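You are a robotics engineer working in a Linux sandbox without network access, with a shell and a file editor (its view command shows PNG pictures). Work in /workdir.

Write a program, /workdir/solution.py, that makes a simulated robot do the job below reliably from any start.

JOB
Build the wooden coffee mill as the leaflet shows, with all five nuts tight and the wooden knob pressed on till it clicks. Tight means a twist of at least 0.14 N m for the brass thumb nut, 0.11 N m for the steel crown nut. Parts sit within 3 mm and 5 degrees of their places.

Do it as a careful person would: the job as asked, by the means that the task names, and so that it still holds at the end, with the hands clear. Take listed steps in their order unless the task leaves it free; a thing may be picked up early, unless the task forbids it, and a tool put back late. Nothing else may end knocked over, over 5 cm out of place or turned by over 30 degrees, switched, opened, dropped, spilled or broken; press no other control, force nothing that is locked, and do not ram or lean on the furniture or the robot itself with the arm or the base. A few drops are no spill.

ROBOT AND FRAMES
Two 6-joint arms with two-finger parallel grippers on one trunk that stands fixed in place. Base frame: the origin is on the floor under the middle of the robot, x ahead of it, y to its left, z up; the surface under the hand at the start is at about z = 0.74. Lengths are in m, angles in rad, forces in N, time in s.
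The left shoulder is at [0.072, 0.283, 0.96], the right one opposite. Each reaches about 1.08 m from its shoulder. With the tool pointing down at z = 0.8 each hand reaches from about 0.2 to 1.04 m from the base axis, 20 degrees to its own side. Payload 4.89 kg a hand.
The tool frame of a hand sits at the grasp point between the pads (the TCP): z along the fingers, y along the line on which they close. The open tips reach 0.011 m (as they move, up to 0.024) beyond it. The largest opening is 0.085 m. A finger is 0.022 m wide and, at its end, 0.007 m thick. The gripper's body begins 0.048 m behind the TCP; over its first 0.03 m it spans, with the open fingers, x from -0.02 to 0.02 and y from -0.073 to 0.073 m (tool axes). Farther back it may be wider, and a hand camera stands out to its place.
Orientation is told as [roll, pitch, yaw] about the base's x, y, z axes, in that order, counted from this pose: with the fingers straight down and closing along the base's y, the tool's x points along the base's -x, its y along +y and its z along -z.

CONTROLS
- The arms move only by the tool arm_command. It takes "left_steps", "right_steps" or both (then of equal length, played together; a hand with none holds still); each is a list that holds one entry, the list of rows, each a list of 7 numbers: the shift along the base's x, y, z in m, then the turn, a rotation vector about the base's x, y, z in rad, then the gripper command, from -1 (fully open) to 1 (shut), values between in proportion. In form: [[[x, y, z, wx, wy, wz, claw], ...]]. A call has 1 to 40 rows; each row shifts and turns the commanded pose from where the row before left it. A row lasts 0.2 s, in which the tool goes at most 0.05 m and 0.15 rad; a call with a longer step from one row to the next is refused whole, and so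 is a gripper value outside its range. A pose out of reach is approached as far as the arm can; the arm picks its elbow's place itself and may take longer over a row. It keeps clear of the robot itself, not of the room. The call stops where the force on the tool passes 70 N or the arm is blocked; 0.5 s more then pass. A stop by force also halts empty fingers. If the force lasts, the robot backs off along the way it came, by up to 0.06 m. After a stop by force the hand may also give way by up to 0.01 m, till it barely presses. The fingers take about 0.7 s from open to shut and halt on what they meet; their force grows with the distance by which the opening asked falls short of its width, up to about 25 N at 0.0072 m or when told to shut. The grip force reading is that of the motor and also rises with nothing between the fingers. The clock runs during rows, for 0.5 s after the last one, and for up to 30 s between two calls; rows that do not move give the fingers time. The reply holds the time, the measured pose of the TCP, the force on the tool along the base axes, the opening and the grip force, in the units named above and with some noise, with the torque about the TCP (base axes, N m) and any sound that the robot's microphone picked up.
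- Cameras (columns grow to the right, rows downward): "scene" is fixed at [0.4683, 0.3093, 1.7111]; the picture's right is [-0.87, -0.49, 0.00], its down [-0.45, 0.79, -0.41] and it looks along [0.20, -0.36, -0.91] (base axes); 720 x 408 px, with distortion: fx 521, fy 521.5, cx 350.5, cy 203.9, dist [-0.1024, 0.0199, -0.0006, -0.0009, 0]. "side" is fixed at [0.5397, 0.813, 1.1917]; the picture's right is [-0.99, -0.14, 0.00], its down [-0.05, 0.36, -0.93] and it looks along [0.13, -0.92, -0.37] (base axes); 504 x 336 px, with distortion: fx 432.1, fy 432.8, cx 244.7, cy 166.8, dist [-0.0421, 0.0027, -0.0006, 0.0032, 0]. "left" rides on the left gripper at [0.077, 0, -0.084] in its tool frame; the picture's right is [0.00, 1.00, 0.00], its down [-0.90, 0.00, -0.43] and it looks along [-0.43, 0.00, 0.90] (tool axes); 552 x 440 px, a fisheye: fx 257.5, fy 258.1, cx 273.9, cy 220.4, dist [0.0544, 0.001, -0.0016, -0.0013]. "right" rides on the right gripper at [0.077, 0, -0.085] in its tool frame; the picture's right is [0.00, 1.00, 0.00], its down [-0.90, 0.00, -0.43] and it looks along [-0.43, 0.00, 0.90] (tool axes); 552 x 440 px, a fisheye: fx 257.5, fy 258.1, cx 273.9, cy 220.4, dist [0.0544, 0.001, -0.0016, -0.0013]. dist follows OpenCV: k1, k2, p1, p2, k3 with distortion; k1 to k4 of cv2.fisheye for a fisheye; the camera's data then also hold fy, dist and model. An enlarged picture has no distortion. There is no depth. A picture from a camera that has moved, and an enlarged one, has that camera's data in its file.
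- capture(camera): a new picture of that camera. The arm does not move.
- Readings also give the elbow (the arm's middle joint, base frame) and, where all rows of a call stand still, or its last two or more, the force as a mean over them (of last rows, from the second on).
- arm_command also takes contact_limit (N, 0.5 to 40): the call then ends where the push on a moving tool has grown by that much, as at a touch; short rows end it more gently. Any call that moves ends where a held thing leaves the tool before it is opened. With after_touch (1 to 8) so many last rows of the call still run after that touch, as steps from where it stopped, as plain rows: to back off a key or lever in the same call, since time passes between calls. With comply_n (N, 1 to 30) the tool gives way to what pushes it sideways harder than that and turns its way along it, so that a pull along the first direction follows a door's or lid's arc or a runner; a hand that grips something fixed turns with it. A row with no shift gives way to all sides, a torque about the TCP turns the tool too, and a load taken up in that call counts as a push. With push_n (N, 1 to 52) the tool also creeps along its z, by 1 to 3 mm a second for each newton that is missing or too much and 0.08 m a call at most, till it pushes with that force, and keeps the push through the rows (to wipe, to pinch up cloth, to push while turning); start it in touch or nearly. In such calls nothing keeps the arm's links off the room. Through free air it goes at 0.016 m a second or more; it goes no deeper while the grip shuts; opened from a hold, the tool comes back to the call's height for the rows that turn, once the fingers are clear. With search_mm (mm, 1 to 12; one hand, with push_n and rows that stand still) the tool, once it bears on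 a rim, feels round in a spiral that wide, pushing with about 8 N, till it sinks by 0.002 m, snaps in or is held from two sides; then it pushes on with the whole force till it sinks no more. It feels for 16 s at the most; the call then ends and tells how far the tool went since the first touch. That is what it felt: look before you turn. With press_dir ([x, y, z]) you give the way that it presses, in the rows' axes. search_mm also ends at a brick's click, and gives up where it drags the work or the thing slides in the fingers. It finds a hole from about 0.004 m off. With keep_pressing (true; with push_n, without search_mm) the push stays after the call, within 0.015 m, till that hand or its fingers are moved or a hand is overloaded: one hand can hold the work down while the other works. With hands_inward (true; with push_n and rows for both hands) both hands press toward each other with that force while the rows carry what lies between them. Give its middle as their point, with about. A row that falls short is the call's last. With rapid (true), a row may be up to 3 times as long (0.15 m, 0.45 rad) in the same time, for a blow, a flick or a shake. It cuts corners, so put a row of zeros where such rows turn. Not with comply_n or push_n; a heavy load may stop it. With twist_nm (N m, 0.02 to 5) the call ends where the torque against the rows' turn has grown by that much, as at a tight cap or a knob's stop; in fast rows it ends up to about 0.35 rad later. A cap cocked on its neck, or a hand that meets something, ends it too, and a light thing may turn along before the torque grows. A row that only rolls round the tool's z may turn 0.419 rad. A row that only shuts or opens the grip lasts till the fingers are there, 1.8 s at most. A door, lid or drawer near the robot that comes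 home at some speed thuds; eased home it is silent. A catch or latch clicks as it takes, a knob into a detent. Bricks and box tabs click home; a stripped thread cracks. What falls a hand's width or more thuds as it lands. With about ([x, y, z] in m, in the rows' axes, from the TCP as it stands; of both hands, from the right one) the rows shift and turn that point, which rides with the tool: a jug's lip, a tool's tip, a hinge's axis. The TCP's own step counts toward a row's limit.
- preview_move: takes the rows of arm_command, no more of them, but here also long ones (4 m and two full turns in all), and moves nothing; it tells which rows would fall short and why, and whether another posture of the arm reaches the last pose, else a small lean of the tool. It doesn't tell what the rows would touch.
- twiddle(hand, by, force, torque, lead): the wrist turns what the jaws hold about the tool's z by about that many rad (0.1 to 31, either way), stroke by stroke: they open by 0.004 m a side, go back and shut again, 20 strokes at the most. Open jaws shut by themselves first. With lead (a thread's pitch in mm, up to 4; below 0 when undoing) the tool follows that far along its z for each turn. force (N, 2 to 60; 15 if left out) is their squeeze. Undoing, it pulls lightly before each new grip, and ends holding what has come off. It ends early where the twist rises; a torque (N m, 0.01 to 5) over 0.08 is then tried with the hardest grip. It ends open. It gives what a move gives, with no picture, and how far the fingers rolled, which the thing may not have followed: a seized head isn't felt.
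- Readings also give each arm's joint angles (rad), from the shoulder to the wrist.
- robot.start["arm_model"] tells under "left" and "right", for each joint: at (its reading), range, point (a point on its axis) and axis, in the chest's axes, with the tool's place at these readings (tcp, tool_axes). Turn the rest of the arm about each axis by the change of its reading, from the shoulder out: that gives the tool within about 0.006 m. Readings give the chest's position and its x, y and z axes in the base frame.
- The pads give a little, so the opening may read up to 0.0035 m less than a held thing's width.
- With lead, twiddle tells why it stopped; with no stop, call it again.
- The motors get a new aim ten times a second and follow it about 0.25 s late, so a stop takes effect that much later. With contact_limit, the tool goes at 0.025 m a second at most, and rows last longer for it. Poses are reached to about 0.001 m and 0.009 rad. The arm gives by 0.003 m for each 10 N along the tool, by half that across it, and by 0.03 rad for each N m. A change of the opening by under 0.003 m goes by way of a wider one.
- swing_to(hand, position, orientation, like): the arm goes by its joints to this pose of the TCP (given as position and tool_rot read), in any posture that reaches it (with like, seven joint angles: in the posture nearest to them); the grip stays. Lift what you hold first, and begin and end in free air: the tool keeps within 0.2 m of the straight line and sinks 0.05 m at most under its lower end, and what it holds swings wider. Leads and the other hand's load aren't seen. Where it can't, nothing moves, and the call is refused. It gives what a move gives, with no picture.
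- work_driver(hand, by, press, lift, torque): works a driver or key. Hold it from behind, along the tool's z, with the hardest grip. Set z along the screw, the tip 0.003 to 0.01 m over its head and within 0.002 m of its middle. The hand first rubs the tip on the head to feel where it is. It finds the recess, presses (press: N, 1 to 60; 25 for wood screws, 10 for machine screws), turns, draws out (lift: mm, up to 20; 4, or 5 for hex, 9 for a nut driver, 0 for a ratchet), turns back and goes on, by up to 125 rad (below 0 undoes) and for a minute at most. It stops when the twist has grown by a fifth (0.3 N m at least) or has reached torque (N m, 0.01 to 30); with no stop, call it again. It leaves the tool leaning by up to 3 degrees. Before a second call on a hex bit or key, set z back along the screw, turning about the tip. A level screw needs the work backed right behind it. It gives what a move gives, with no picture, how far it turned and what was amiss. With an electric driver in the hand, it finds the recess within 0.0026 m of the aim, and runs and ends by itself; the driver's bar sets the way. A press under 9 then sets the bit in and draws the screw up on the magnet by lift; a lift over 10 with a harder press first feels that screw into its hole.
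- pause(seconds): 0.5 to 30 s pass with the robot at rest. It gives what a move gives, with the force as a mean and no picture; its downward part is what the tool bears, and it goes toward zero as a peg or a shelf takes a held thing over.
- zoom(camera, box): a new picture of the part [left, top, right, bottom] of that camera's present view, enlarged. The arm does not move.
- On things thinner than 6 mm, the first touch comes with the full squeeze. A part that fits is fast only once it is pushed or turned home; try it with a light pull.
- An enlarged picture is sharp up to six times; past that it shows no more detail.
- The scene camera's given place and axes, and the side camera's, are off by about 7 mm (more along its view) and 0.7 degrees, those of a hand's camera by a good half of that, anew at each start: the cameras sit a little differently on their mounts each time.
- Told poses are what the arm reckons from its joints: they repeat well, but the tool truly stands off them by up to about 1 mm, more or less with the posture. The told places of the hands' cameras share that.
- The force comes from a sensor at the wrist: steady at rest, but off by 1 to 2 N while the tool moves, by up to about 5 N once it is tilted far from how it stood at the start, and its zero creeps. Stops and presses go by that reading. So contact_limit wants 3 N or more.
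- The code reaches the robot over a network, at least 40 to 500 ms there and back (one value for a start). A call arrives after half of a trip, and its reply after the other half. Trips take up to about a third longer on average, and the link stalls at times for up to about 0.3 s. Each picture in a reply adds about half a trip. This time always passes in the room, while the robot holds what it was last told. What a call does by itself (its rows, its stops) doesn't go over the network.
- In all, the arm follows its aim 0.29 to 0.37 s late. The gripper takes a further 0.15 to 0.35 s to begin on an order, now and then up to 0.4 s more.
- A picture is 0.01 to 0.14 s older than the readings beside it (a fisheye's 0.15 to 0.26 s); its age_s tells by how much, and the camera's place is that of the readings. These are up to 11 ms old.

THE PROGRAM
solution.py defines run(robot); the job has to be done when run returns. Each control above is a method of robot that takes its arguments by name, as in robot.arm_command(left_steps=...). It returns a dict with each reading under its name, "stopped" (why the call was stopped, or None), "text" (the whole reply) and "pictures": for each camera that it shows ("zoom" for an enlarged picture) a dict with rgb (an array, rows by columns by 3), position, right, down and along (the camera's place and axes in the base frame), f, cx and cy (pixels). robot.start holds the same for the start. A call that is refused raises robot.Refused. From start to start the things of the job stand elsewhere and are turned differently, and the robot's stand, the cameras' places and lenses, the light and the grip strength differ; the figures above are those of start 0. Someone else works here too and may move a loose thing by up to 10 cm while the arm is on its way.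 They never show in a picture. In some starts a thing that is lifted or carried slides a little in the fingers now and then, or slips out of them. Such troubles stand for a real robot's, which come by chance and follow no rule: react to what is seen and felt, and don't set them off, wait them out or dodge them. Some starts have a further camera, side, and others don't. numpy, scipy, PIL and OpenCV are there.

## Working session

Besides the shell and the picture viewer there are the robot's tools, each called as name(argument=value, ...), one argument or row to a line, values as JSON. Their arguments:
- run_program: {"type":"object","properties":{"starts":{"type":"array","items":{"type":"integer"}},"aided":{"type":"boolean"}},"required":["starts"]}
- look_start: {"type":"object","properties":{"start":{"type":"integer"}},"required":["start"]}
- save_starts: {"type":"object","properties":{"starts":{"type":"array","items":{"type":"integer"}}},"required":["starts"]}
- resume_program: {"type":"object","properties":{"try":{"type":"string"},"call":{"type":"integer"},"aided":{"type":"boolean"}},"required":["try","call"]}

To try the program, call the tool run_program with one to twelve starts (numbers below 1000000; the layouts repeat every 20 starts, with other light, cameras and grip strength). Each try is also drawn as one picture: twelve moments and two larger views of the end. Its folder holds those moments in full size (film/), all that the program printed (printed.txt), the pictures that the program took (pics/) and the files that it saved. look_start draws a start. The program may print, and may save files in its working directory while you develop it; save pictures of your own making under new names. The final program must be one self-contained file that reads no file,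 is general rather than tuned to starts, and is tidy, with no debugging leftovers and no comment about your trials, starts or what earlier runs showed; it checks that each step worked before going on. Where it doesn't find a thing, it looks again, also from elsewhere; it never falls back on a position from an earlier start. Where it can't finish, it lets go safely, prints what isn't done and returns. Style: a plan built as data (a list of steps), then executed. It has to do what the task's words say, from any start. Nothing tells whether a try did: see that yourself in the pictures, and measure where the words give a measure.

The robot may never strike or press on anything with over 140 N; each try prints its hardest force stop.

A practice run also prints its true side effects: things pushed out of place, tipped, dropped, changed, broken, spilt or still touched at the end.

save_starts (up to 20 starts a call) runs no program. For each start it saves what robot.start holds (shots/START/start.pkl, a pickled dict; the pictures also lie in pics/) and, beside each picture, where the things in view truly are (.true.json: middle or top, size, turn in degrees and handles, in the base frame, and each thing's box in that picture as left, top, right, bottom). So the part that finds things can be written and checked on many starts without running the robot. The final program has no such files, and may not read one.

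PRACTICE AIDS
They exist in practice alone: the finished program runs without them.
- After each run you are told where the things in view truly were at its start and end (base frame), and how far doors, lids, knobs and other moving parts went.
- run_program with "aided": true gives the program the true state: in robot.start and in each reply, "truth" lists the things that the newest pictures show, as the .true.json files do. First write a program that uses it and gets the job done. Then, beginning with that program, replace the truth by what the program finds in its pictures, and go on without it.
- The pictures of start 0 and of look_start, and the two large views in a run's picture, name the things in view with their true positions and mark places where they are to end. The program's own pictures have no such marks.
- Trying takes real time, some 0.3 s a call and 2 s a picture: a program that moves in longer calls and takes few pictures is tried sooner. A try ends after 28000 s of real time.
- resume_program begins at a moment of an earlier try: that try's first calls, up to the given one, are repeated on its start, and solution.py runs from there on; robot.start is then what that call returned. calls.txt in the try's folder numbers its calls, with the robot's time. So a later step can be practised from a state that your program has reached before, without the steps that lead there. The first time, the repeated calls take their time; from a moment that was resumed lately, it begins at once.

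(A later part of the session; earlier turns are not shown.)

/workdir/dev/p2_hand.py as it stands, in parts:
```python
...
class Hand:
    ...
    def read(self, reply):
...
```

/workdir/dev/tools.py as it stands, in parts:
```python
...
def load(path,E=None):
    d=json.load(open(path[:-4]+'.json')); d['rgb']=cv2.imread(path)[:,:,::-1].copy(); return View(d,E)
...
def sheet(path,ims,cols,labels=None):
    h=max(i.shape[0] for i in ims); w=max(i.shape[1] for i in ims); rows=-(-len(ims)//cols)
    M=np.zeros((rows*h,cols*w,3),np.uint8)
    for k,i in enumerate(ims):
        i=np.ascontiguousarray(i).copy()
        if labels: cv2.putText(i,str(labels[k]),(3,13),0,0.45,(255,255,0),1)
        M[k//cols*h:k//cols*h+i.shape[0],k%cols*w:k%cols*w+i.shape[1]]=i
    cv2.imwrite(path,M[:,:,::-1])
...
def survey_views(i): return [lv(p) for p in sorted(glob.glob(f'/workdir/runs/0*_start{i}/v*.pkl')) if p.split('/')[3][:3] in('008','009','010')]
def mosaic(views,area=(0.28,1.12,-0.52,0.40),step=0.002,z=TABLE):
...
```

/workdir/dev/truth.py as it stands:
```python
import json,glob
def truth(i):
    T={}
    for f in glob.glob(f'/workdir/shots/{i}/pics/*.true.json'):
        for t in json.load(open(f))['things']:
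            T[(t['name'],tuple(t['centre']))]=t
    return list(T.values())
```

```bash
cd /workdir; cat dev/dbg.py dev/x_common.py dev/tools.py dev/lg.sh dev/sh.py
```

```text
import pickle as _pk, io as _io, os as _os, time as _time
np.set_printoptions(precision=4,suppress=True,linewidth=170)
_look=Hand.look; TAG=['']; CALLS=[0]
def _look2(self,*a,**k):
    v=_look(self,*a,**k)
    _pk.dump(dict(side=self.side,tag=TAG[0],hp=v.hand_pose.p,hR=v.hand_pose.R,mp=self.mount.p,mR=self.mount.R,f=v.f,cx=v.centre[0],cy=v.centre[1],
        jpg=cv2.imencode('.png',v.rgb)[1],t=self.reply['time'],opening=self.opening),open(f'v{CALLS[0]:04d}.pkl','wb'))
    return v
Hand.look=_look2
_send=Hand.send
def _send2(self,rows,**k):
    r=_send(self,rows,**k)
    e=np.r_[self.pose.p-self.aim.p,Rotation.from_matrix(self.pose.R@self.aim.R.T).as_rotvec()]*1000
    LOG.write(f'      err {e.round(1)}\n')
    return r
Hand.send=_send2
class Spy:
    """Counts and logs the calls."""
    def __init__(s,robot): s._r=robot; s.start=robot.start; s.Refused=robot.Refused; s.truth=robot.start.get('truth')
    def __getattr__(s,name):
        f=getattr(s._r,name)
        def g(**k):
            t0=_time.time(); r=f(**k); CALLS[0]+=1
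            if r.get('truth'): s.truth=r['truth']
            side='left' if 'left_steps' in k else 'right' if 'right_steps' in k else k.get('hand')
            if side:
                o={a:b for a,b in k.items() if 'steps' not in a and a!='hand'}
                extra=[l for l in r['text'].split('\n') if l.strip() and l not in str(r['stopped']) and not l.startswith(('left_','right_','time','chest','left j','right j','truth'))]
                F=r.get(side+'_mean force',r[side+'_contact_force'])
                LOG.write(f"#{CALLS[0]} {TAG[0]} t={r['time']} ({_time.time()-t0:.1f}s) {name} {side} {o or ''} p={r[side+'_position']} r={r[side+'_tool_rot']} F={F} T={r[side+'_torque']} w={r[side+'_opening']} g={r[side+'_grasp_force']} {'STOP '+str(r['stopped']).replace('the force on the tool changed by as much as was asked','touch').replace("; the commanded pose now lies on the row's line, as far along as the tool got",'') if r['stopped'] else ''} {' | '.join(extra)}\n"); LOG.flush()
            return r
        return g
class _Log:
    f=None
    def write(s,t):
        s.f=s.f or open('log.txt','w'); s.f.write(t)
    def flush(s): s.f.flush()
LOG=_Log()
def note(*a):
    t=' '.join(str(x) for x in a); LOG.write('   '+t+'\n'); LOG.flush()
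def save_state(state,robot,name):
    class P(_pk.Pickler):
        def persistent_id(s,o):
            if o is robot: return ('robot',)
            if isinstance(o,type) and globals().get(o.__name__) is o: return ('g',o.__name__)
            if isinstance(o,Kind): return ('g',[k for k,v in globals().items() if v is o][0])
    P(open(f'state_{CALLS[0]:04d}_{name}.pkl','wb')).dump((state,CALLS[0]))
def load_state(robot,path):
    class U(_pk.Unpickler):
        def persistent_load(s,i): return robot if i[0]=='robot' else globals()[i[1]]
    state,CALLS[0]=U(open(path,'rb')).load()
    return state

def measure(hand,kind,guess,height=0.13,yaw=0.0,floor=0.885,reach=0.012):
    pose=guess
    for k in range(3):
        top=pose.p+UP*kind.height
        hand.move(hand.camera_at([top[0],top[1],max(top[2]+height,floor+0.084)],yaw))
        view=hand.look(box_around(top,kind.radius*(0.8 if kind in (FRAME,PLATE) else 1)+reach+0.004))
        yaws=pose.yaw+np.arange(-3,4)*0.002/kind.radius if kind.period else None
        c=search([view],kind,area_around(pose.p,reach),pose.p[2],yaws,1)
        new,sup=refine(view,kind,c[0][1])
        note('measure',kind.name,'score',round(c[0][0],2),'sup',round(sup,2),new.p,round(math.degrees(new.yaw),2))
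        pose=new
        if flat(view.camera.p-pose.p)<0.004: break
    return pose
def calibrate(hand,nut,floor=0.885):
    top=nut.p+UP*NUT.height; low=floor+0.084; s=-hand.sign
    stations=[(0,0,0,0.1),(0,0,0,0),(-1.5*s,0,0,0),(0,0.06,0,0),(0,-0.06,0,0),(0,0,-0.06,0),(1.5*s,0,0,0),(2.9*s,0,0,0),(2.9*s,0,0,0.1)]
    seen=[]
    for yaw,dy,dx,dz in stations:
        hand.move(hand.camera_at([top[0]+dx,top[1]+dy,low+dz],yaw))
        view=hand.look(box_around(top,0.028))
        pose,sup=refine(view,NUT,search([view],NUT,area_around(nut.p,0.015),count=1)[0][1])
        seen.append((view,view.project(pose.p+UP*NUT.height)))
    told=hand.mount
    def misses(x):
        for view,_ in seen: view.camera=view.hand_pose*told.nudged(x[:6])
        p=top+(x[6],x[7],0)
        return np.concatenate([(v.project(p)-uv)/v.scale(p)/0.0002 for v,uv in seen]+[x[:3]/0.005,x[3:6]/0.01])
    fit=least_squares(misses,np.zeros(8),x_scale=1e-3)
    hand.mount=told.nudged(fit.x[:6])
    note('calibrate',hand.side,fit.x*1000,'res',(fit.fun[:-6]*0.2).round(2),'rms',(fit.fun[:-6]*0.2).std())
    return Pose(nut.p+(fit.x[6],fit.x[7],0))
def grip(hand,width,rows=1):
    hand.claw=float(np.clip(1-2*width/0.085,-1,1)); return hand.send([np.zeros(6)]*rows)
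def tp(robot,name,k=0):
    t=[t for t in robot.start['truth'] if t['name']==name][k]
    return Pose.level([t['centre'][0],t['centre'][1],t['foot_top_z'][0]],math.radians(t['yaw']))
def shot(hand,half=0.05,dz=-0.02):
    return hand.look(box_around(hand.pose.p+UP*dz,half))
def measure_frame(hand,frame,yaw,outline=None,height=0.255):
    outline=outline or POST_TOPS
    hand.move(hand.camera_at(frame.p+UP*height,yaw))
    view=hand.look(frame(mirrored(line((0.05,0.056,0.108),(0.056,0.05,0.108))).points))
    pose,sup=fit_outline([view],outline,frame,(0.003,0.003,0.003,0,0,0.03),(0.002,0.0012,0.0007,0.0005,0.0004))
    note('frame',pose.p,round(math.degrees(pose.yaw),2),'sup',round(sup,2))
    return Pose([*pose.p[:2],TABLE],pose.R)
def tip(w): return 0.011+0.057*(math.cos(math.asin(w/0.114-0.103))-0.7668)
def descend(hand,goal,limit=4,step=0.002,**k):
    rows=hand.rows_through([goal],step)
    return hand.send(rows+[np.zeros(6)],contact_limit=limit,**k)
def truths(robot,*names):
    for t in robot.truth or []:
        if any(n in t['name'] for n in names): note('truth',t['name'],t['centre'],t['yaw'],t['tilt'],t['foot_top_z'])
def settle(hand,goal,point=np.zeros(3),tol=0.0004):
    hand.move(goal.shifted(z=0.012),goal)
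    out=[]
    for k in range(7):
        e=(goal(point)-hand.pose(point))*(1,1,0); out.append(round(flat(e)*1000,2))
        if flat(e)<tol: break
        aim=hand.aim.shifted(*(e*0.5))
        hand.move(aim.shifted(0.003*math.cos(2.4*k),0.003*math.sin(2.4*k)),aim)
    note('settled',out,hand.reply[hand.side+'_tool_rot'])
def pick(hand,p,width,tipz,gyaw,opening,at=(0,0),lift=0.14):
    grip(hand,opening)
    g=Pose.level([*at,tipz+tip(width)],gyaw); goal=p*g
    hand.move(Pose([*goal.p[:2],hand.pose.p[2]],goal.R),goal.shifted(z=0.02)); descend(hand,goal,step=0.005)
    grip(hand,0); held=hand.pose.inverse()*p; nominal=g.inverse()
    held=Pose([held.p[0],nominal.p[1],held.p[2]],nominal.R); note('held',held.p,nominal.p)
    shot(hand,0.035,-0.015); hand.move(goal.shifted(z=0.015),speed=0.01); hand.move(goal.shifted(z=lift)); shot(hand,0.035,-0.015)
    return held
def place(hand,seat,held,entry,opening,limit=6,over=0.002,release=True,search_=True):
    goal=seat*held.inverse()
    hand.move(Pose([*goal.p[:2],hand.pose.p[2]],goal.R))
    settle(hand,goal.shifted(z=entry+0.003),held.p); shot(hand,0.04,-0.025)
    if True:
        n=math.ceil((hand.aim.p[2]-goal.p[2]+over)/0.002)
        r=hand.send([[0,0,-(hand.aim.p[2]-goal.p[2]+over)/n,0,0,0]]*n+[np.zeros(6)],contact_limit=limit)
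    note('depth',hand.pose.p-goal.p)
    if hand.pose.p[2]-goal.p[2]>0.004 and search_:
        shot(hand,0.04,-0.025); hand.send([np.zeros(6)]*2,push_n=6,search_mm=2); note('depth after search',hand.pose.p-goal.p)
    shot(hand,0.04,-0.02)
    if release:
        grip(hand,opening); hand.move(hand.aim.shifted(z=0.06)); shot(hand,0.04,-0.08)
def top_look(hand,outline,pose,yaw,height=0.13,half=0.02,free=(0.003,0.003,0,0,0,0),floor=0.0,reach=0.004):
    top=pose.p+UP*outline.points[:,2].max()
    hand.move(hand.camera_at([top[0],top[1],max(top[2]+height,floor)],yaw)); v=hand.look(box_around(top,half))
    g=np.arange(-reach,reach+1e-9,0.0005)
    pose=max((pose.shifted(a,b) for a in g for b in g),key=lambda q:v.agreement(outline.placed(q),2.0).mean())
    q,s=fit_outline([v],outline,pose,free,(0.0007,0.0005,0.0004)); note('top_look',pose.p,q.p,round(math.degrees(q.yaw),2),round(s,2))
    return q
import pickle,sys,json,glob,os
exec(''.join(open(f).read() for f in sorted(glob.glob('/workdir/dev/p[0-9]_*.py'))))
exec(open('/workdir/dev/truth.py').read())
np.set_printoptions(precision=4,suppress=True,linewidth=160)
def mount(x): return Pose(x[:3],rot_vec(x[3:6]))
def load(path,E=None):
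    d=json.load(open(path[:-4]+'.json')); d['rgb']=cv2.imread(path)[:,:,::-1].copy(); return View(d,E)
def rect(v,pose,half,res,ex=(1,0,0),ey=(0,1,0),grid=0.005,gain=1.0):
    hx,hy=(half,half) if np.isscalar(half) else half
    xs=np.arange(-hx,hx,res); ys=np.arange(hy,-hy,-res)
    X,Y=np.meshgrid(xs,ys); P=pose(X[...,None]*np.array(ex)+Y[...,None]*np.array(ey))
    im=np.clip(sample(v.rgb,v.project(P))*float(gain),0,255).astype(np.uint8).copy()
    if grid:
        for g in np.arange(-int(hx/grid),int(hx/grid)+1):
            for h in np.arange(-int(hy/grid),int(hy/grid)+1):
                cv2.circle(im,(int(round((g*grid+hx)/res)),int(round((hy-h*grid)/res))),1,(255,0,0) if g==0 or h==0 else (0,255,0),-1)
    return im
def draw(v,O,im=None,col=(0,255,0),gain=1.0):
    im=np.clip(v.rgb*float(gain),0,255).astype(np.uint8) if im is None else im
    for u in v.project(O.points):
        if 0<=u[0]<im.shape[1]-1 and 0<=u[1]<im.shape[0]-1: im[int(round(u[1])),int(round(u[0]))]=col; im[int(round(u[1])),int(round(u[0]))+1 if u[0]<im.shape[1]-2 else 0]=col
    return im
def sheet(path,ims,cols,labels=None):
    h=max(i.shape[0] for i in ims); w=max(i.shape[1] for i in ims); rows=-(-len(ims)//cols)
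    M=np.zeros((rows*h,cols*w,3),np.uint8)
    for k,i in enumerate(ims):
        i=np.ascontiguousarray(i).copy()
        if labels: cv2.putText(i,str(labels[k]),(3,13),0,0.45,(255,255,0),1)
        M[k//cols*h:k//cols*h+i.shape[0],k%cols*w:k%cols*w+i.shape[1]]=i
    cv2.imwrite(path,M[:,:,::-1])
def tri(obs):
    def res(x): return np.concatenate([(v.project(x)-np.array(uv))/v.scale(x) for v,uv in obs])
    s=least_squares(res,[0.7,0,0.78]); return s.x,np.abs(s.fun).max()
def onz(v,uv,z):
    d=v.camera.R@np.r_[(np.array(uv)-v.centre)/v.f,1]; return v.camera.p+d*(z-v.camera.p[2])/d[2]
def lv(path,mnt=None):
    d=pickle.load(open(path,'rb')); v=View(dict(rgb=cv2.imdecode(d['jpg'],1),f=d['f'],cx=d['cx'],cy=d['cy']),Pose(d['hp'],d['hR']),mnt[d['side']] if mnt else Pose(d['mp'],d['mR'])); v.d=d; v.n=int(os.path.basename(path)[1:-4]); return v
def lvs(run,mnt=None): return [lv(p,mnt) for p in sorted(glob.glob(f'/workdir/runs/{run}*/v*.pkl'))]

def survey_views(i): return [lv(p) for p in sorted(glob.glob(f'/workdir/runs/0*_start{i}/v*.pkl')) if p.split('/')[3][:3] in('008','009','010')]
def mosaic(views,area=(0.28,1.12,-0.52,0.40),step=0.002,z=TABLE):
    xs=np.arange(area[1],area[0],-step); ys=np.arange(area[3],area[2],-step)
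    P=np.dstack([*np.meshgrid(xs,ys,indexing='ij'),np.full((len(xs),len(ys)),z)])
    out=np.zeros((*P.shape[:2],3)); W=np.full(P.shape[:2],1e-9)
    for v in views:
        uv=v.project(P); r,c=v.rgb.shape[:2]
        w=np.clip(np.minimum(np.minimum(uv[...,0],c-1-uv[...,0]),np.minimum(uv[...,1],r-1-uv[...,1])),0,None)**6
        out+=sample(cv2.GaussianBlur(v.rgb,(0,0),1),uv)*w[...,None]; W+=w
    return np.clip(out/W[...,None],0,255).astype(np.uint8)
#!/bin/bash
# compact log viewer: lg.sh run [from] [to]
python3 - "$@" <<'P'
import sys,re,glob
f=glob.glob(f'/workdir/runs/{sys.argv[1]}*/log.txt')[0]; a=int(sys.argv[2]) if len(sys.argv)>2 else 0; b=int(sys.argv[3]) if len(sys.argv)>3 else 10**9
n=0; out=[]
for l in open(f):
    l=l.rstrip()
    m=re.match(r'#(\d+)',l)
    if m: n=int(m.group(1))
    if not a<=n<=b: continue
    l=re.sub(r' T=\[[^]]*\]','',l) if 'twiddle' not in l and len(sys.argv)<5 else l
    l=l.replace('arm_command ','').replace(', ',',').replace("'contact_limit': ",'cl').replace('stopped in row','row').replace(' hand): ',')')
    l=re.sub(r' +',' ',l)
    if l.startswith(' err') and out: out[-1]+=' e'+l[4:].replace('[ ','[')
    else: out.append(l)
print('\n'.join(out))
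P
exec(open('/workdir/dev/tools.py').read())
run=sys.argv[1]; cols=int(sys.argv[2]); size=int(sys.argv[3]); ns=[int(a) for a in sys.argv[4:]]
vs=[lv(p) for p in sorted(glob.glob(f'/workdir/runs/{run}*/v*.pkl')) if not ns or int(os.path.basename(p)[1:-4]) in ns]
def g(v):
    im=v.rgb[::-1,::-1].astype(float); im=255*(im/max(120,np.percentile(im,99.5)))**0.8
    return cv2.resize(np.clip(im,0,255).astype(np.uint8),(size,size),interpolation=cv2.INTER_AREA)
sheet('/workdir/my/m.png',[g(v) for v in vs],cols,[f"{v.n} {v.d['tag']}" for v in vs])
```

```bash
cd /workdir; cat dev/t_survey.py dev/truth.py; for f in x4 x5 x6 x7 x8 x9 x10; do echo "## $f"; cat dev/$f.py; done; ls runs; ls shots | head -30
```

```text
def square(x,y,hx,hy,z=TABLE): return [(x+a*hx,y+b*hy,z) for a in (-1,0,1) for b in (-1,0,1)]
def run(robot):
    L,R=Hand(robot,'left'),Hand(robot,'right')
    R.move(Pose.level([R.pose.p[0],R.pose.p[1],1.09]),Pose.level([0.52,-0.33,1.09]))
    L.move(Pose.level([L.pose.p[0],L.pose.p[1],1.09]))
    rows=[(0.45,0,0.45),(0.66,0,0.68),(0.72,-0.25,0.90)]
    for H,y,rr in ((L,0.21,rows),(R,-0.33,rows),(R,-0.06,rows[::-1])):
        if H is R and y==-0.33: L.move(Pose.level([0.5,0.42,1.09]))
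        for cx,pitch,x in rr:
            H.move(H.camera_at([cx,y,1.17],0,pitch))
            H.look(square(x,y,0.14,0.15))
import json,glob
def truth(i):
    T={}
    for f in glob.glob(f'/workdir/shots/{i}/pics/*.true.json'):
        for t in json.load(open(f))['things']:
            T[(t['name'],tuple(t['centre']))]=t
    return list(T.values())
## x4
def top_look(hand,outline,pose,yaw,height=0.13,half=0.02,free=(0.003,0.003,0,0,0,0),floor=0.0):
    top=pose.p+UP*outline.points[:,2].max()
    hand.move(hand.camera_at([top[0],top[1],max(top[2]+height,floor)],yaw)); v=hand.look(box_around(top,half))
    q,s=fit_outline([v],outline,pose,free,(0.002,0.0012,0.0007,0.0005,0.0004)); note('top_look',pose.p,q.p,round(math.degrees(q.yaw),2),round(s,2))
    return q
def run(robot):
    robot=Spy(robot)
    S=load_state(robot,'/workdir/runs/013_start0/state_0175_panel0.pkl'); L,R=S['L'],S['R']
    frame=S['frame']
    TAG[0]='plate'
    L.move(L.aim.shifted(z=0.1),Pose.level([0.45,0.45,1.05]))
    R.move(Pose.level([0.7,-0.1,1.05]))
    p=measure(R,PLATE,Pose.level([0.858,0.005,0.74],0),yaw=0,reach=0.005,floor=0.9)
    held=pick(R,p,0.0435,0.002,0,0.058,at=(0,-0.0352),lift=0.15); truths(robot,'plate')
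    seat=Pose.level([0,0,0.083],-math.pi/2)
    frame=measure_frame(R,frame,(frame*seat).yaw,height=0.26)
    place(R,frame*seat,held,0.025,0.056); truths(robot,'plate','frame')
    S['frame']=frame
    save_state(S,robot,TAG[0])
    TAG[0]='burr'
    R.move(R.aim.shifted(z=0.05))
    p=measure(R,BURR,Pose([0.737,-0.299,0.74]),yaw=0)
    held=pick(R,p,0.048,0.016,0,0.06,lift=0.14)
    q=top_look(R,circle(0.0174,0.093),Pose(frame.p),0,height=0.15,half=0.03)
    place(R,Pose(q.p+UP*0.075),held,0.018,0.058); truths(robot,'burr')
    save_state(S,robot,TAG[0])
    TAG[0]='spindle'
    R.move(R.aim.shifted(z=0.08))
    sp=Pose.level([0.9,0.106,0.751],math.radians(-1))
    sp=top_look(R,circle(0.003,0.108),sp,0,height=0.13,half=0.02)
    held=pick(R,sp,0.007,0.0875,0,0.02,lift=0.12); truths(robot,'spindle')
    q=top_look(R,circle(0.024,0.099),Pose(frame.p),0,height=0.21,half=0.035)
    place(R,Pose.level(q.p+UP*0.076,frame.yaw-math.pi/2),held,0.023,0.02); truths(robot,'spindle','burr')
    S['axis']=q
    t=top_look(R,circle(0.003,0.184),Pose(q.p),0,height=0.13,half=0.02)
    R.look(box_around(q.p+UP*0.1,0.04))
    R.move(R.camera_at(q.p+[-0.12,0,0.25],0)); R.look(box_around(q.p+UP*0.14,0.05))
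    save_state(S,robot,TAG[0])
## x5
def run(robot):
    R=Hand(robot,'right')
    R.move(Pose.level([0.65,-0.1,1.0]))
    def go(d,n=1,rest=1,**k):
        R.send([np.array(d,float)/n]*n+[np.zeros(6)]*rest,**k)
        print((np.r_[R.aim.p-[0.65,-0.1,1.0]]*1000).round(2),((R.pose.p-[0.65,-0.1,1.0])*1000).round(1),R.reply['right_tool_rot'],R.reply['time'])
    np.set_printoptions(suppress=True)
    print('ramp x,y')
    for k in range(16): go([0.0002,0.0002,0,0,0,0])
    print('back')
    for k in range(12): go([-0.0002,-0.0002,0,0,0,0])
    print('3mm steps')
    for k in range(6): go([0.0031,0.0031,0,0,0,0])
    print('slow 3mm steps')
    for k in range(6): go([-0.0031,-0.0031,0,0,0,0],4)
    print('yaw ramp')
    for k in range(12): go([0,0,0,0.002,0.002,0.002])
## x6
def side_look(hand,q,yaw,z=0.15):
    d=rot_z(yaw)@[-0.15,0,0]
    hand.move(hand.camera_at(q.p+d+UP*0.29,yaw)); hand.look(box_around(q.p+UP*z,0.04))
def run(robot):
    robot=Spy(robot)
    S=load_state(robot,'/workdir/runs/014_start0/state_0233_burr.pkl'); L,R=S['L'],S['R']
    frame=Pose.level([0.714,0.008,0.74],math.radians(94))
    TAG[0]='spindle'
    R.move(R.aim.shifted(z=0.1),Pose.level([0.45,-0.45,1.05]))
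    sp=Pose.level([0.9,0.106,0.751],math.radians(89))
    L.move(Pose.level([0.75,0.2,1.0],1.55))
    sp=top_look(L,circle(0.003,0.108),sp,sp.yaw,height=0.14,half=0.02)
    held=pick(L,sp,0.007,0.0875,0,0.02,lift=0.05); truths(robot,'spindle')
    L.move(Pose.level([0.84,0.14,0.99],sp.yaw))
    q=top_look(L,circle(0.024,0.102),Pose(frame.p),frame.yaw,height=0.235,half=0.035)
    place(L,Pose.level(q.p+UP*0.079,frame.yaw),held,0.023,0.02,over=0.006,search_=False); truths(robot,'spindle','burr')
    t=top_look(L,circle(0.003,0.187),Pose(q.p),frame.yaw,height=0.13,half=0.02)
    side_look(L,q,frame.yaw)
    L.move(Pose.level([0.45,0.45,1.05]))
    S['frame']=frame
    save_state(S,robot,TAG[0])
    TAG[0]='hopper'
    R.move(Pose.level([0.75,-0.2,1.0]))
    p=measure(R,HOPPER,Pose.level([0.859,-0.211,0.74],math.radians(66)),yaw=math.radians(66+180),floor=0.9)
    held=pick(R,p,0.02,0.030,0,0.032,lift=0.17)
    R.move(Pose.level([0.75,-0.15,1.0],p.yaw))
    q=top_look(R,circle(0.024,0.102),Pose(frame.p),frame.yaw,height=0.235,half=0.035)
    t=top_look(R,circle(0.003,0.187),Pose(q.p),frame.yaw,height=0.15,half=0.02)
    place(R,Pose.level(t.p+UP*0.094,frame.yaw),held,0.094,0.03,over=0.006,search_=False); truths(robot,'spindle','burr','hopper')
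    R.move(R.aim.shifted(z=0.03))
    t=top_look(R,circle(0.003,0.187),Pose(q.p),frame.yaw,height=0.13,half=0.045)
    side_look(R,q,frame.yaw)
    save_state(S,robot,TAG[0])
## x7
def side_look(hand,q,yaw,z=0.15):
    d=rot_z(yaw)@[-0.15,0,0]
    hand.move(hand.camera_at(q.p+d+UP*0.32,yaw)); hand.look(box_around(q.p+UP*z,0.04))
def run(robot):
    robot=Spy(robot)
    S=load_state(robot,'/workdir/runs/016_start0/state_0292_hopper.pkl'); L,R=S['L'],S['R']
    frame=S['frame']; q=Pose([0.7115,0.0083,0.74])
    R.move(R.aim.shifted(z=0.05))
    for K,xy,w,tipz,z in ((SPACER,(0.592,-0.219),0.018,0.002,0.134),(WHEEL,(0.767,-0.104),0.04,0.0015,0.146),(LOCK,(0.565,-0.088),0.026,0.0015,0.154)):
        TAG[0]=K.name
        R.move(Pose.level([xy[0],xy[1]-0.05,0.99],-1.57))
        p=measure(R,K,Pose([*xy,0.74]),yaw=-1.57)
        held=pick(R,p*Pose.level([0,0,0],-1.57),w,tipz,0,w+0.012,lift=0.22)
        t=top_look(R,circle(0.003,0.184),q,-1.57,height=0.14,half=0.02)
        place(R,Pose.level(t.p+UP*z,-1.57),held,0.185-z,w+0.008,over=0.003,search_=False); truths(robot,K.name.split()[-1],'spindle')
        R.move(R.aim.shifted(z=0.02))
        save_state(S,robot,K.name.split()[-1])
    TAG[0]='crank'
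    p=Pose.level([0.496,-0.171,0.74],math.radians(32))*Pose([-0.031,0,0])
    R.move(Pose.level([0.5,-0.2,0.99],0.5))
    p=measure(R,CRANK,p,yaw=0.5)
    held=pick(R,p,0.02,0.002,0,0.032,lift=0.22)
    sq=rectangle(-0.0035,0.0035,-0.0035,0.0035,0.174,0.0006)
    t=top_look(R,circle(0.003,0.184)+sq,Pose.level(q.p,frame.yaw),frame.yaw,height=0.14,half=0.015,free=(0.003,0.003,0,0,0,0.1))
    place(R,Pose.level(t.p+UP*0.162,t.yaw),held,0.185-0.162,0.028,over=0.003,search_=False); truths(robot,'crank','spindle')
    R.move(R.aim.shifted(z=0.02)); side_look(R,q,frame.yaw-1.57,0.17)
    save_state(S,robot,TAG[0])
    TAG[0]='crown'
    R.move(Pose.level([0.679,-0.17,1.0],-1.57))
    p=measure(R,CROWN,Pose([0.679,-0.121,0.74]),yaw=-1.57)
    held=pick(R,p*Pose.level([0,0,0],-1.57),0.022,0.0015,0,0.034,lift=0.22)
    t=top_look(R,circle(0.003,0.184),q,-1.57,height=0.14,half=0.02)
    place(R,Pose.level(t.p+UP*0.176,-1.57),held,0.185-0.176,0.03,over=0.002,search_=False,release=False)
    save_state(S,robot,TAG[0])
    for k in range(1):
        R.read(robot.twiddle(hand='right',by=31,force=15,torque=0.16,lead=1.0)); R.aim=R.pose; shot(R,0.04,-0.015); truths(robot,'crank','spindle','crown')
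        note(R.reply['text'][:300])
    save_state(S,robot,TAG[0])
## x8
def leaned(p,yaw,lean): return Pose(p,rot_z(yaw)@rot_vec([0,-lean,0]))
def pan_of(hand):
    return -hand.sign*hand.reply[hand.side+'_joint angles'][0]
def roll(hand,angle):
    n=math.ceil(abs(angle)/0.41); ax=hand.aim.R[:,2]
    return [np.r_[0,0,0,ax*angle/n]]*n
def send_roll(hand,angle,**k):
    y=hand.yaw; r=hand.send(roll(hand,angle)+[np.zeros(6)],**k)
    q=r[hand.side+'_joint angles']; hand.yaw=pan_of(hand)+hand.sign*q[6]; note('rolled',round(hand.yaw-y,2)); return r
def run(robot):
    robot=Spy(robot)
    S=load_state(robot,'/workdir/runs/017_start0/state_0407_crown.pkl'); L,R=S['L'],S['R']
    frame=S['frame']; q=Pose.level([0.7135,0.009,0.74],math.radians(93.5))
    TAG[0]='hold'
    grip(R,0.032); R.move(R.aim.shifted(z=-0.001))
    grip(L,0.022)
    g=leaned(q([0.055,0,0.163]),q.yaw+math.pi,0.96); g=g*Pose([0,0,tip(0.02)])
    L.move(Pose.level([0.65,0.35,1.02],g.yaw),g*Pose([0,0,0.06])); L.look(box_around(q.p+UP*0.18,0.03,0.02))
    descend(L,g,step=0.005); L.look(box_around(q.p+UP*0.18,0.03,0.02))
    grip(L,0.016)
    save_state(S,robot,TAG[0])
    TAG[0]='spin'
    for k in range(10):
        send_roll(R,pan_of(R)+2.9-R.yaw)
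        grip(R,0.0195)
        r=send_roll(R,-5.8,twist_nm=0.06)
        note('L',r['left_contact_force'])
        grip(R,0.031); truths(robot,'crank','crown')
        if k%2==0 or r['stopped']: L.look(box_around(q.p+UP*0.18,0.02,0.02))
        if r['stopped']: break
        R.move(R.aim.shifted(z=-0.0009))
    save_state(S,robot,TAG[0])
    R.read(robot.twiddle(hand='right',by=6,force=15,torque=0.16,lead=1.0)); R.aim=R.pose; L.look(box_around(q.p+UP*0.18,0.02,0.02)); truths(robot,'crank','spindle','crown')
    save_state(S,robot,'tight')
## x9
def leaned(p,yaw,lean): return Pose(p,rot_z(yaw)@rot_vec([0,-lean,0]))
def pan_of(hand):
    return -hand.sign*hand.reply[hand.side+'_joint angles'][0]
def roll(hand,angle):
    n=math.ceil(abs(angle)/0.41); ax=hand.aim.R[:,2]
    return [np.r_[0,0,0,ax*angle/n]]*n
def send_roll(hand,angle,**k):
    y=hand.yaw; r=hand.send(roll(hand,angle)+[np.zeros(6)],**k)
    q=r[hand.side+'_joint angles']; hand.yaw=pan_of(hand)+hand.sign*q[6]; note('rolled',round(hand.yaw-y,2)); return r
def run(robot):
    robot=Spy(robot)
    S=load_state(robot,'/workdir/runs/018_start0/state_0455_tight.pkl'); L,R=S['L'],S['R']
    frame=S['frame']; q=Pose.level([0.7135,0.009,0.74],math.radians(92))
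    TAG[0]='centre'
    R.yaw=pan_of(R)+R.sign*R.reply['right_joint angles'][6]
    R.move(Pose.level(R.aim.p,R.yaw))
    grip(R,0.0195); send_roll(R,0.17); shot(R); truths(robot,'crank','spindle','crown')
    grip(L,0.024); L.move(L.aim*Pose([0,0,0.06])); L.move(Pose.level([0.55,0.4,1.05],L.yaw))
    send_roll(R,0.8); shot(R,0.08); truths(robot,'crank','spindle','crown')
    send_roll(R,-0.8); shot(R,0.08); truths(robot,'crank','spindle','crown')
    grip(R,0.032); R.move(R.aim.shifted(z=0.06),Pose.level([0.45,-0.45,1.05]))
    TAG[0]='knob'
    L.move(Pose.level([0.742,0.2,1.0],1.57))
    p=measure(L,KNOB,Pose([0.742,0.13,0.74]),yaw=1.57,floor=0.93)
    held=pick(L,p*Pose.level([0,0,0],0),0.024,0.012,0,0.036,lift=0.21)
    t=top_look(L,circle(0.0033,0.187),Pose(q([0.065,0,0])),0,height=0.15,half=0.02,reach=0.012)
    goal=Pose.level(t.p+UP*0.169,0)*held.inverse()
    L.move(Pose([*goal.p[:2],L.pose.p[2]],goal.R)); settle(L,goal.shifted(z=0.024),held.p); shot(L,0.04,-0.025)
    save_state(S,robot,'hover')
    descend(L,goal,limit=4); note('depth',L.pose.p-goal.p); shot(L,0.05,-0.025); truths(robot,'crank','spindle','knob','hopper')
    for k in range(12):
        r=L.send([[0,0,-0.0012,0,0,0],np.zeros(6),np.zeros(6)]); note('depth',L.pose.p-goal.p); 
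        if k%2: shot(L,0.05,-0.025); truths(robot,'crank','spindle','knob','hopper','frame')
        if L.force[2]>25 or 'click' in r['text']: break
    grip(L,0.034); L.move(L.aim.shifted(z=0.05)); shot(L,0.06,-0.07); truths(robot,'crank','spindle','knob','hopper','frame')
## x10
def leaned(p,yaw,lean): return Pose(p,rot_z(yaw)@rot_vec([0,-lean,0]))
def pan_of(hand):
    return -hand.sign*hand.reply[hand.side+'_joint angles'][0]
def roll(hand,angle):
    n=math.ceil(abs(angle)/0.41); ax=hand.aim.R[:,2]
    return [np.r_[0,0,0,ax*angle/n]]*n
def send_roll(hand,angle,**k):
    y=hand.yaw; r=hand.send(roll(hand,angle)+[np.zeros(6)],**k)
    q=r[hand.side+'_joint angles']; hand.yaw=pan_of(hand)+hand.sign*q[6]; note('rolled',round(hand.yaw-y,2)); return r
def run(robot):
    robot=Spy(robot); CALLS[0]=507
    L=Hand.__new__(Hand); L.robot=robot; L.side='left'; L.sign=1; L.claw=1.0; L.yaw=0.0; L.read(robot.start); L.aim=L.pose
    S=load_state(robot,'/workdir/runs/019_start0/state_0487_hover.pkl'); L.lens=S['L'].lens; L.mount=S['L'].mount; CALLS[0]=507
    TAG[0]='press'
    for k in range(16):
        r=L.send([[0,0,-0.0012,0,0,0],np.zeros(6),np.zeros(6)])
        shot(L,0.06,-0.035); truths(robot,'crank','spindle','knob','hopper')
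        if L.force[2]>22 or 'click' in r['text']: break
    note(r['text'][:200],list(r.keys()))
    grip(L,0.034); L.move(L.aim.shifted(z=0.05)); shot(L,0.06,-0.07); truths(robot,'crank','spindle','knob','hopper','frame')
002_start0
003_start0
004_start0
005_start0
006_start0
007_start0
008_start0
008_start10
008_start8
009_start1
009_start11
009_start12
009_start13
009_start14
009_start2
009_start3
009_start4
009_start5
009_start6
009_start7
009_start9
010_start15
010_start16
010_start17
010_start18
010_start19
011_start0
012_start0
013_start0
014_start0
015_start0
016_start0
017_start0
018_start0
019_start0
020_start0
0
1
10
11
12
13
14
15
16
17
18
19
2
3
4
5
6
7
8
9
```

View /workdir/start0/pics/000_scene.png

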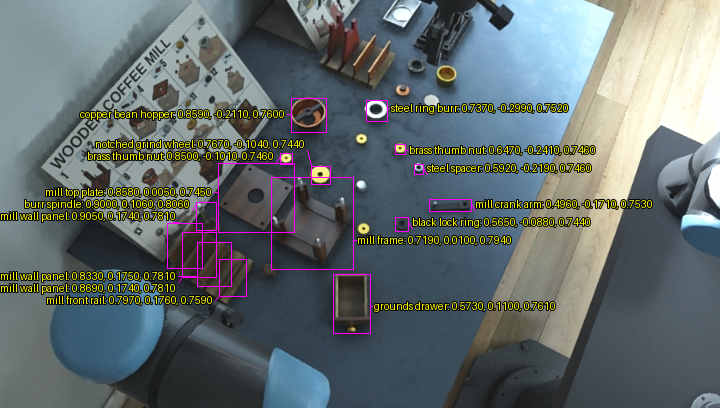

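```bash
cd /workdir; cat > my/a.py <<'E'
exec(open('/workdir/dev/tools.py').read())
ims=[]
for i in (0,1,4,9,12,16):
    m=mosaic(survey_views(i),step=0.0015).astype(float); m=255*(m/np.percentile(m,99.5))**0.7
    ims.append(np.clip(m,0,255).astype(np.uint8))
sheet('my/m.png',ims,3,(0,1,4,9,12,16))
for t in truth(0): print({k:v for k,v in t.items() if k!='box'})
E
python3 my/a.py | cut -c1-220; ls shots/0 shots/0/pics; python3 -c "
import pickle;d=pickle.load(open('/workdir/shots/0/start.pkl','rb'));print(d.keys());print(d['arm_model']['left'])"
```

```text
{'name': 'mill frame', 'centre': [0.719, 0.01, 0.794], 'size': [0.124, 0.124, 0.108], 'yaw': 91.0, 'tilt': 0, 'foot_top_z': [0.74, 0.848]}
{'name': 'grounds drawer', 'centre': [0.573, 0.11, 0.761], 'size': [0.068, 0.107, 0.042], 'yaw': -150.0, 'tilt': 0, 'foot_top_z': [0.74, 0.782]}
{'name': 'mill wall panel', 'centre': [0.833, 0.175, 0.781], 'size': [0.077, 0.006, 0.069], 'yaw': -91.0, 'tilt': 0, 'foot_top_z': [0.746, 0.815]}
{'name': 'mill wall panel', 'centre': [0.869, 0.174, 0.781], 'size': [0.077, 0.006, 0.069], 'yaw': -91.0, 'tilt': 0, 'foot_top_z': [0.746, 0.815]}
{'name': 'mill wall panel', 'centre': [0.905, 0.174, 0.781], 'size': [0.077, 0.006, 0.069], 'yaw': -91.0, 'tilt': 0, 'foot_top_z': [0.746, 0.815]}
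{'name': 'mill front rail', 'centre': [0.797, 0.176, 0.759], 'size': [0.077, 0.006, 0.025], 'yaw': -91.0, 'tilt': 0, 'foot_top_z': [0.746, 0.771]}
{'name': 'mill top plate', 'centre': [0.858, 0.005, 0.745], 'size': [0.114, 0.114, 0.01], 'yaw': -90.0, 'tilt': 0, 'foot_top_z': [0.74, 0.75]}
{'name': 'steel ring burr', 'centre': [0.737, -0.299, 0.752], 'size': [0.048, 0.048, 0.024], 'yaw': 25.0, 'tilt': 0, 'foot_top_z': [0.74, 0.764]}
{'name': 'burr spindle', 'centre': [0.9, 0.106, 0.806], 'size': [0.021, 0.021, 0.109], 'yaw': -91.0, 'tilt': 0, 'foot_top_z': [0.751, 0.86]}
{'name': 'copper bean hopper', 'centre': [0.859, -0.211, 0.76], 'size': [0.076, 0.076, 0.04], 'yaw': 66.0, 'tilt': 0, 'foot_top_z': [0.74, 0.78]}
{'name': 'steel spacer', 'centre': [0.592, -0.219, 0.746], 'size': [0.018, 0.018, 0.012], 'yaw': 93.0, 'tilt': 0, 'foot_top_z': [0.74, 0.752]}
{'name': 'notched grind wheel', 'centre': [0.767, -0.104, 0.744], 'size': [0.04, 0.04, 0.008], 'yaw': -13.0, 'tilt': 0, 'foot_top_z': [0.74, 0.748]}
{'name': 'black lock ring', 'centre': [0.565, -0.088, 0.744], 'size': [0.026, 0.026, 0.008], 'yaw': -153.0, 'tilt': 0, 'foot_top_z': [0.74, 0.748]}
{'name': 'mill crank arm', 'centre': [0.496, -0.171, 0.753], 'size': [0.082, 0.02, 0.026], 'yaw': 32.0, 'tilt': 0, 'foot_top_z': [0.74, 0.766]}
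{'name': 'brass thumb nut', 'centre': [0.647, -0.241, 0.746], 'size': [0.022, 0.022, 0.013], 'yaw': 93.0, 'tilt': 0, 'foot_top_z': [0.74, 0.753]}
{'name': 'brass thumb nut', 'centre': [0.85, -0.101, 0.746], 'size': [0.022, 0.022, 0.013], 'yaw': 143.0, 'tilt': 0, 'foot_top_z': [0.74, 0.753]}
shots/0:
pics
start.pkl

shots/0/pics:
000_left.json
000_left.png
000_left.true.json
000_right.json
000_right.png
000_right.true.json
000_scene.json
000_scene.png
000_scene.true.json
000_side.json
000_side.png
000_side.true.json
dict_keys(['stopped', 'text', 'time', 'left_position', 'left_tool_rot', 'left_contact_force', 'left_torque', 'left_opening', 'left_grasp_force', 'left_joint angles', 'left_elbow', 'right_position', 'right_tool_rot', 'right_contact_force', 'right_torque', 'right_opening', 'right_grasp_force', 'right_joint angles', 'right_elbow', 'chest position', 'chest axes', 'pictures', 'arm_model'])
{'at': [-0.08762, 0.19303, 0.0, 1.48178, 1.6736, 1.56957, -0.08727], 'range': [[-2.96706, 2.96706], [-1.65806, 1.95477], [0.0, 0.0], [0.03491, 2.86234], [-1.15192, 4.76475], [-2.96706, 2.96706], [-3.05433, 3.05433]], 'point': [[0.06, 0.42, 0.0], [0.0721, 0.2825, 0.0], [0.0721, 0.2825, 0.0], [0.1418, 0.4202, 0.4171], [0.5302, 0.4542, 0.3764], [0.5413, 0.3277, 0.3764], [0.6408, 0.3363, 0.2763]], 'axis': [[0.0, 0.0, -1.0], [-0.0874, 0.9962, 0.0], [0.0, 0.0, 0.0], [-0.0874, 0.9962, 0.0], [0.0874, -0.9962, 0.0], [0.9962, 0.0874, -0.0011], [0.001, 0.0014, 1.0]], 'slides': [False, False, False, False, False, False, False], 'tcp': [0.6407, 0.3361, 0.1343], 'tool_axes': [[-1.0, -0.0003, 0.001], [-0.0003, 1.0, -0.0014], [-0.001, -0.0014, -1.0]]}
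```

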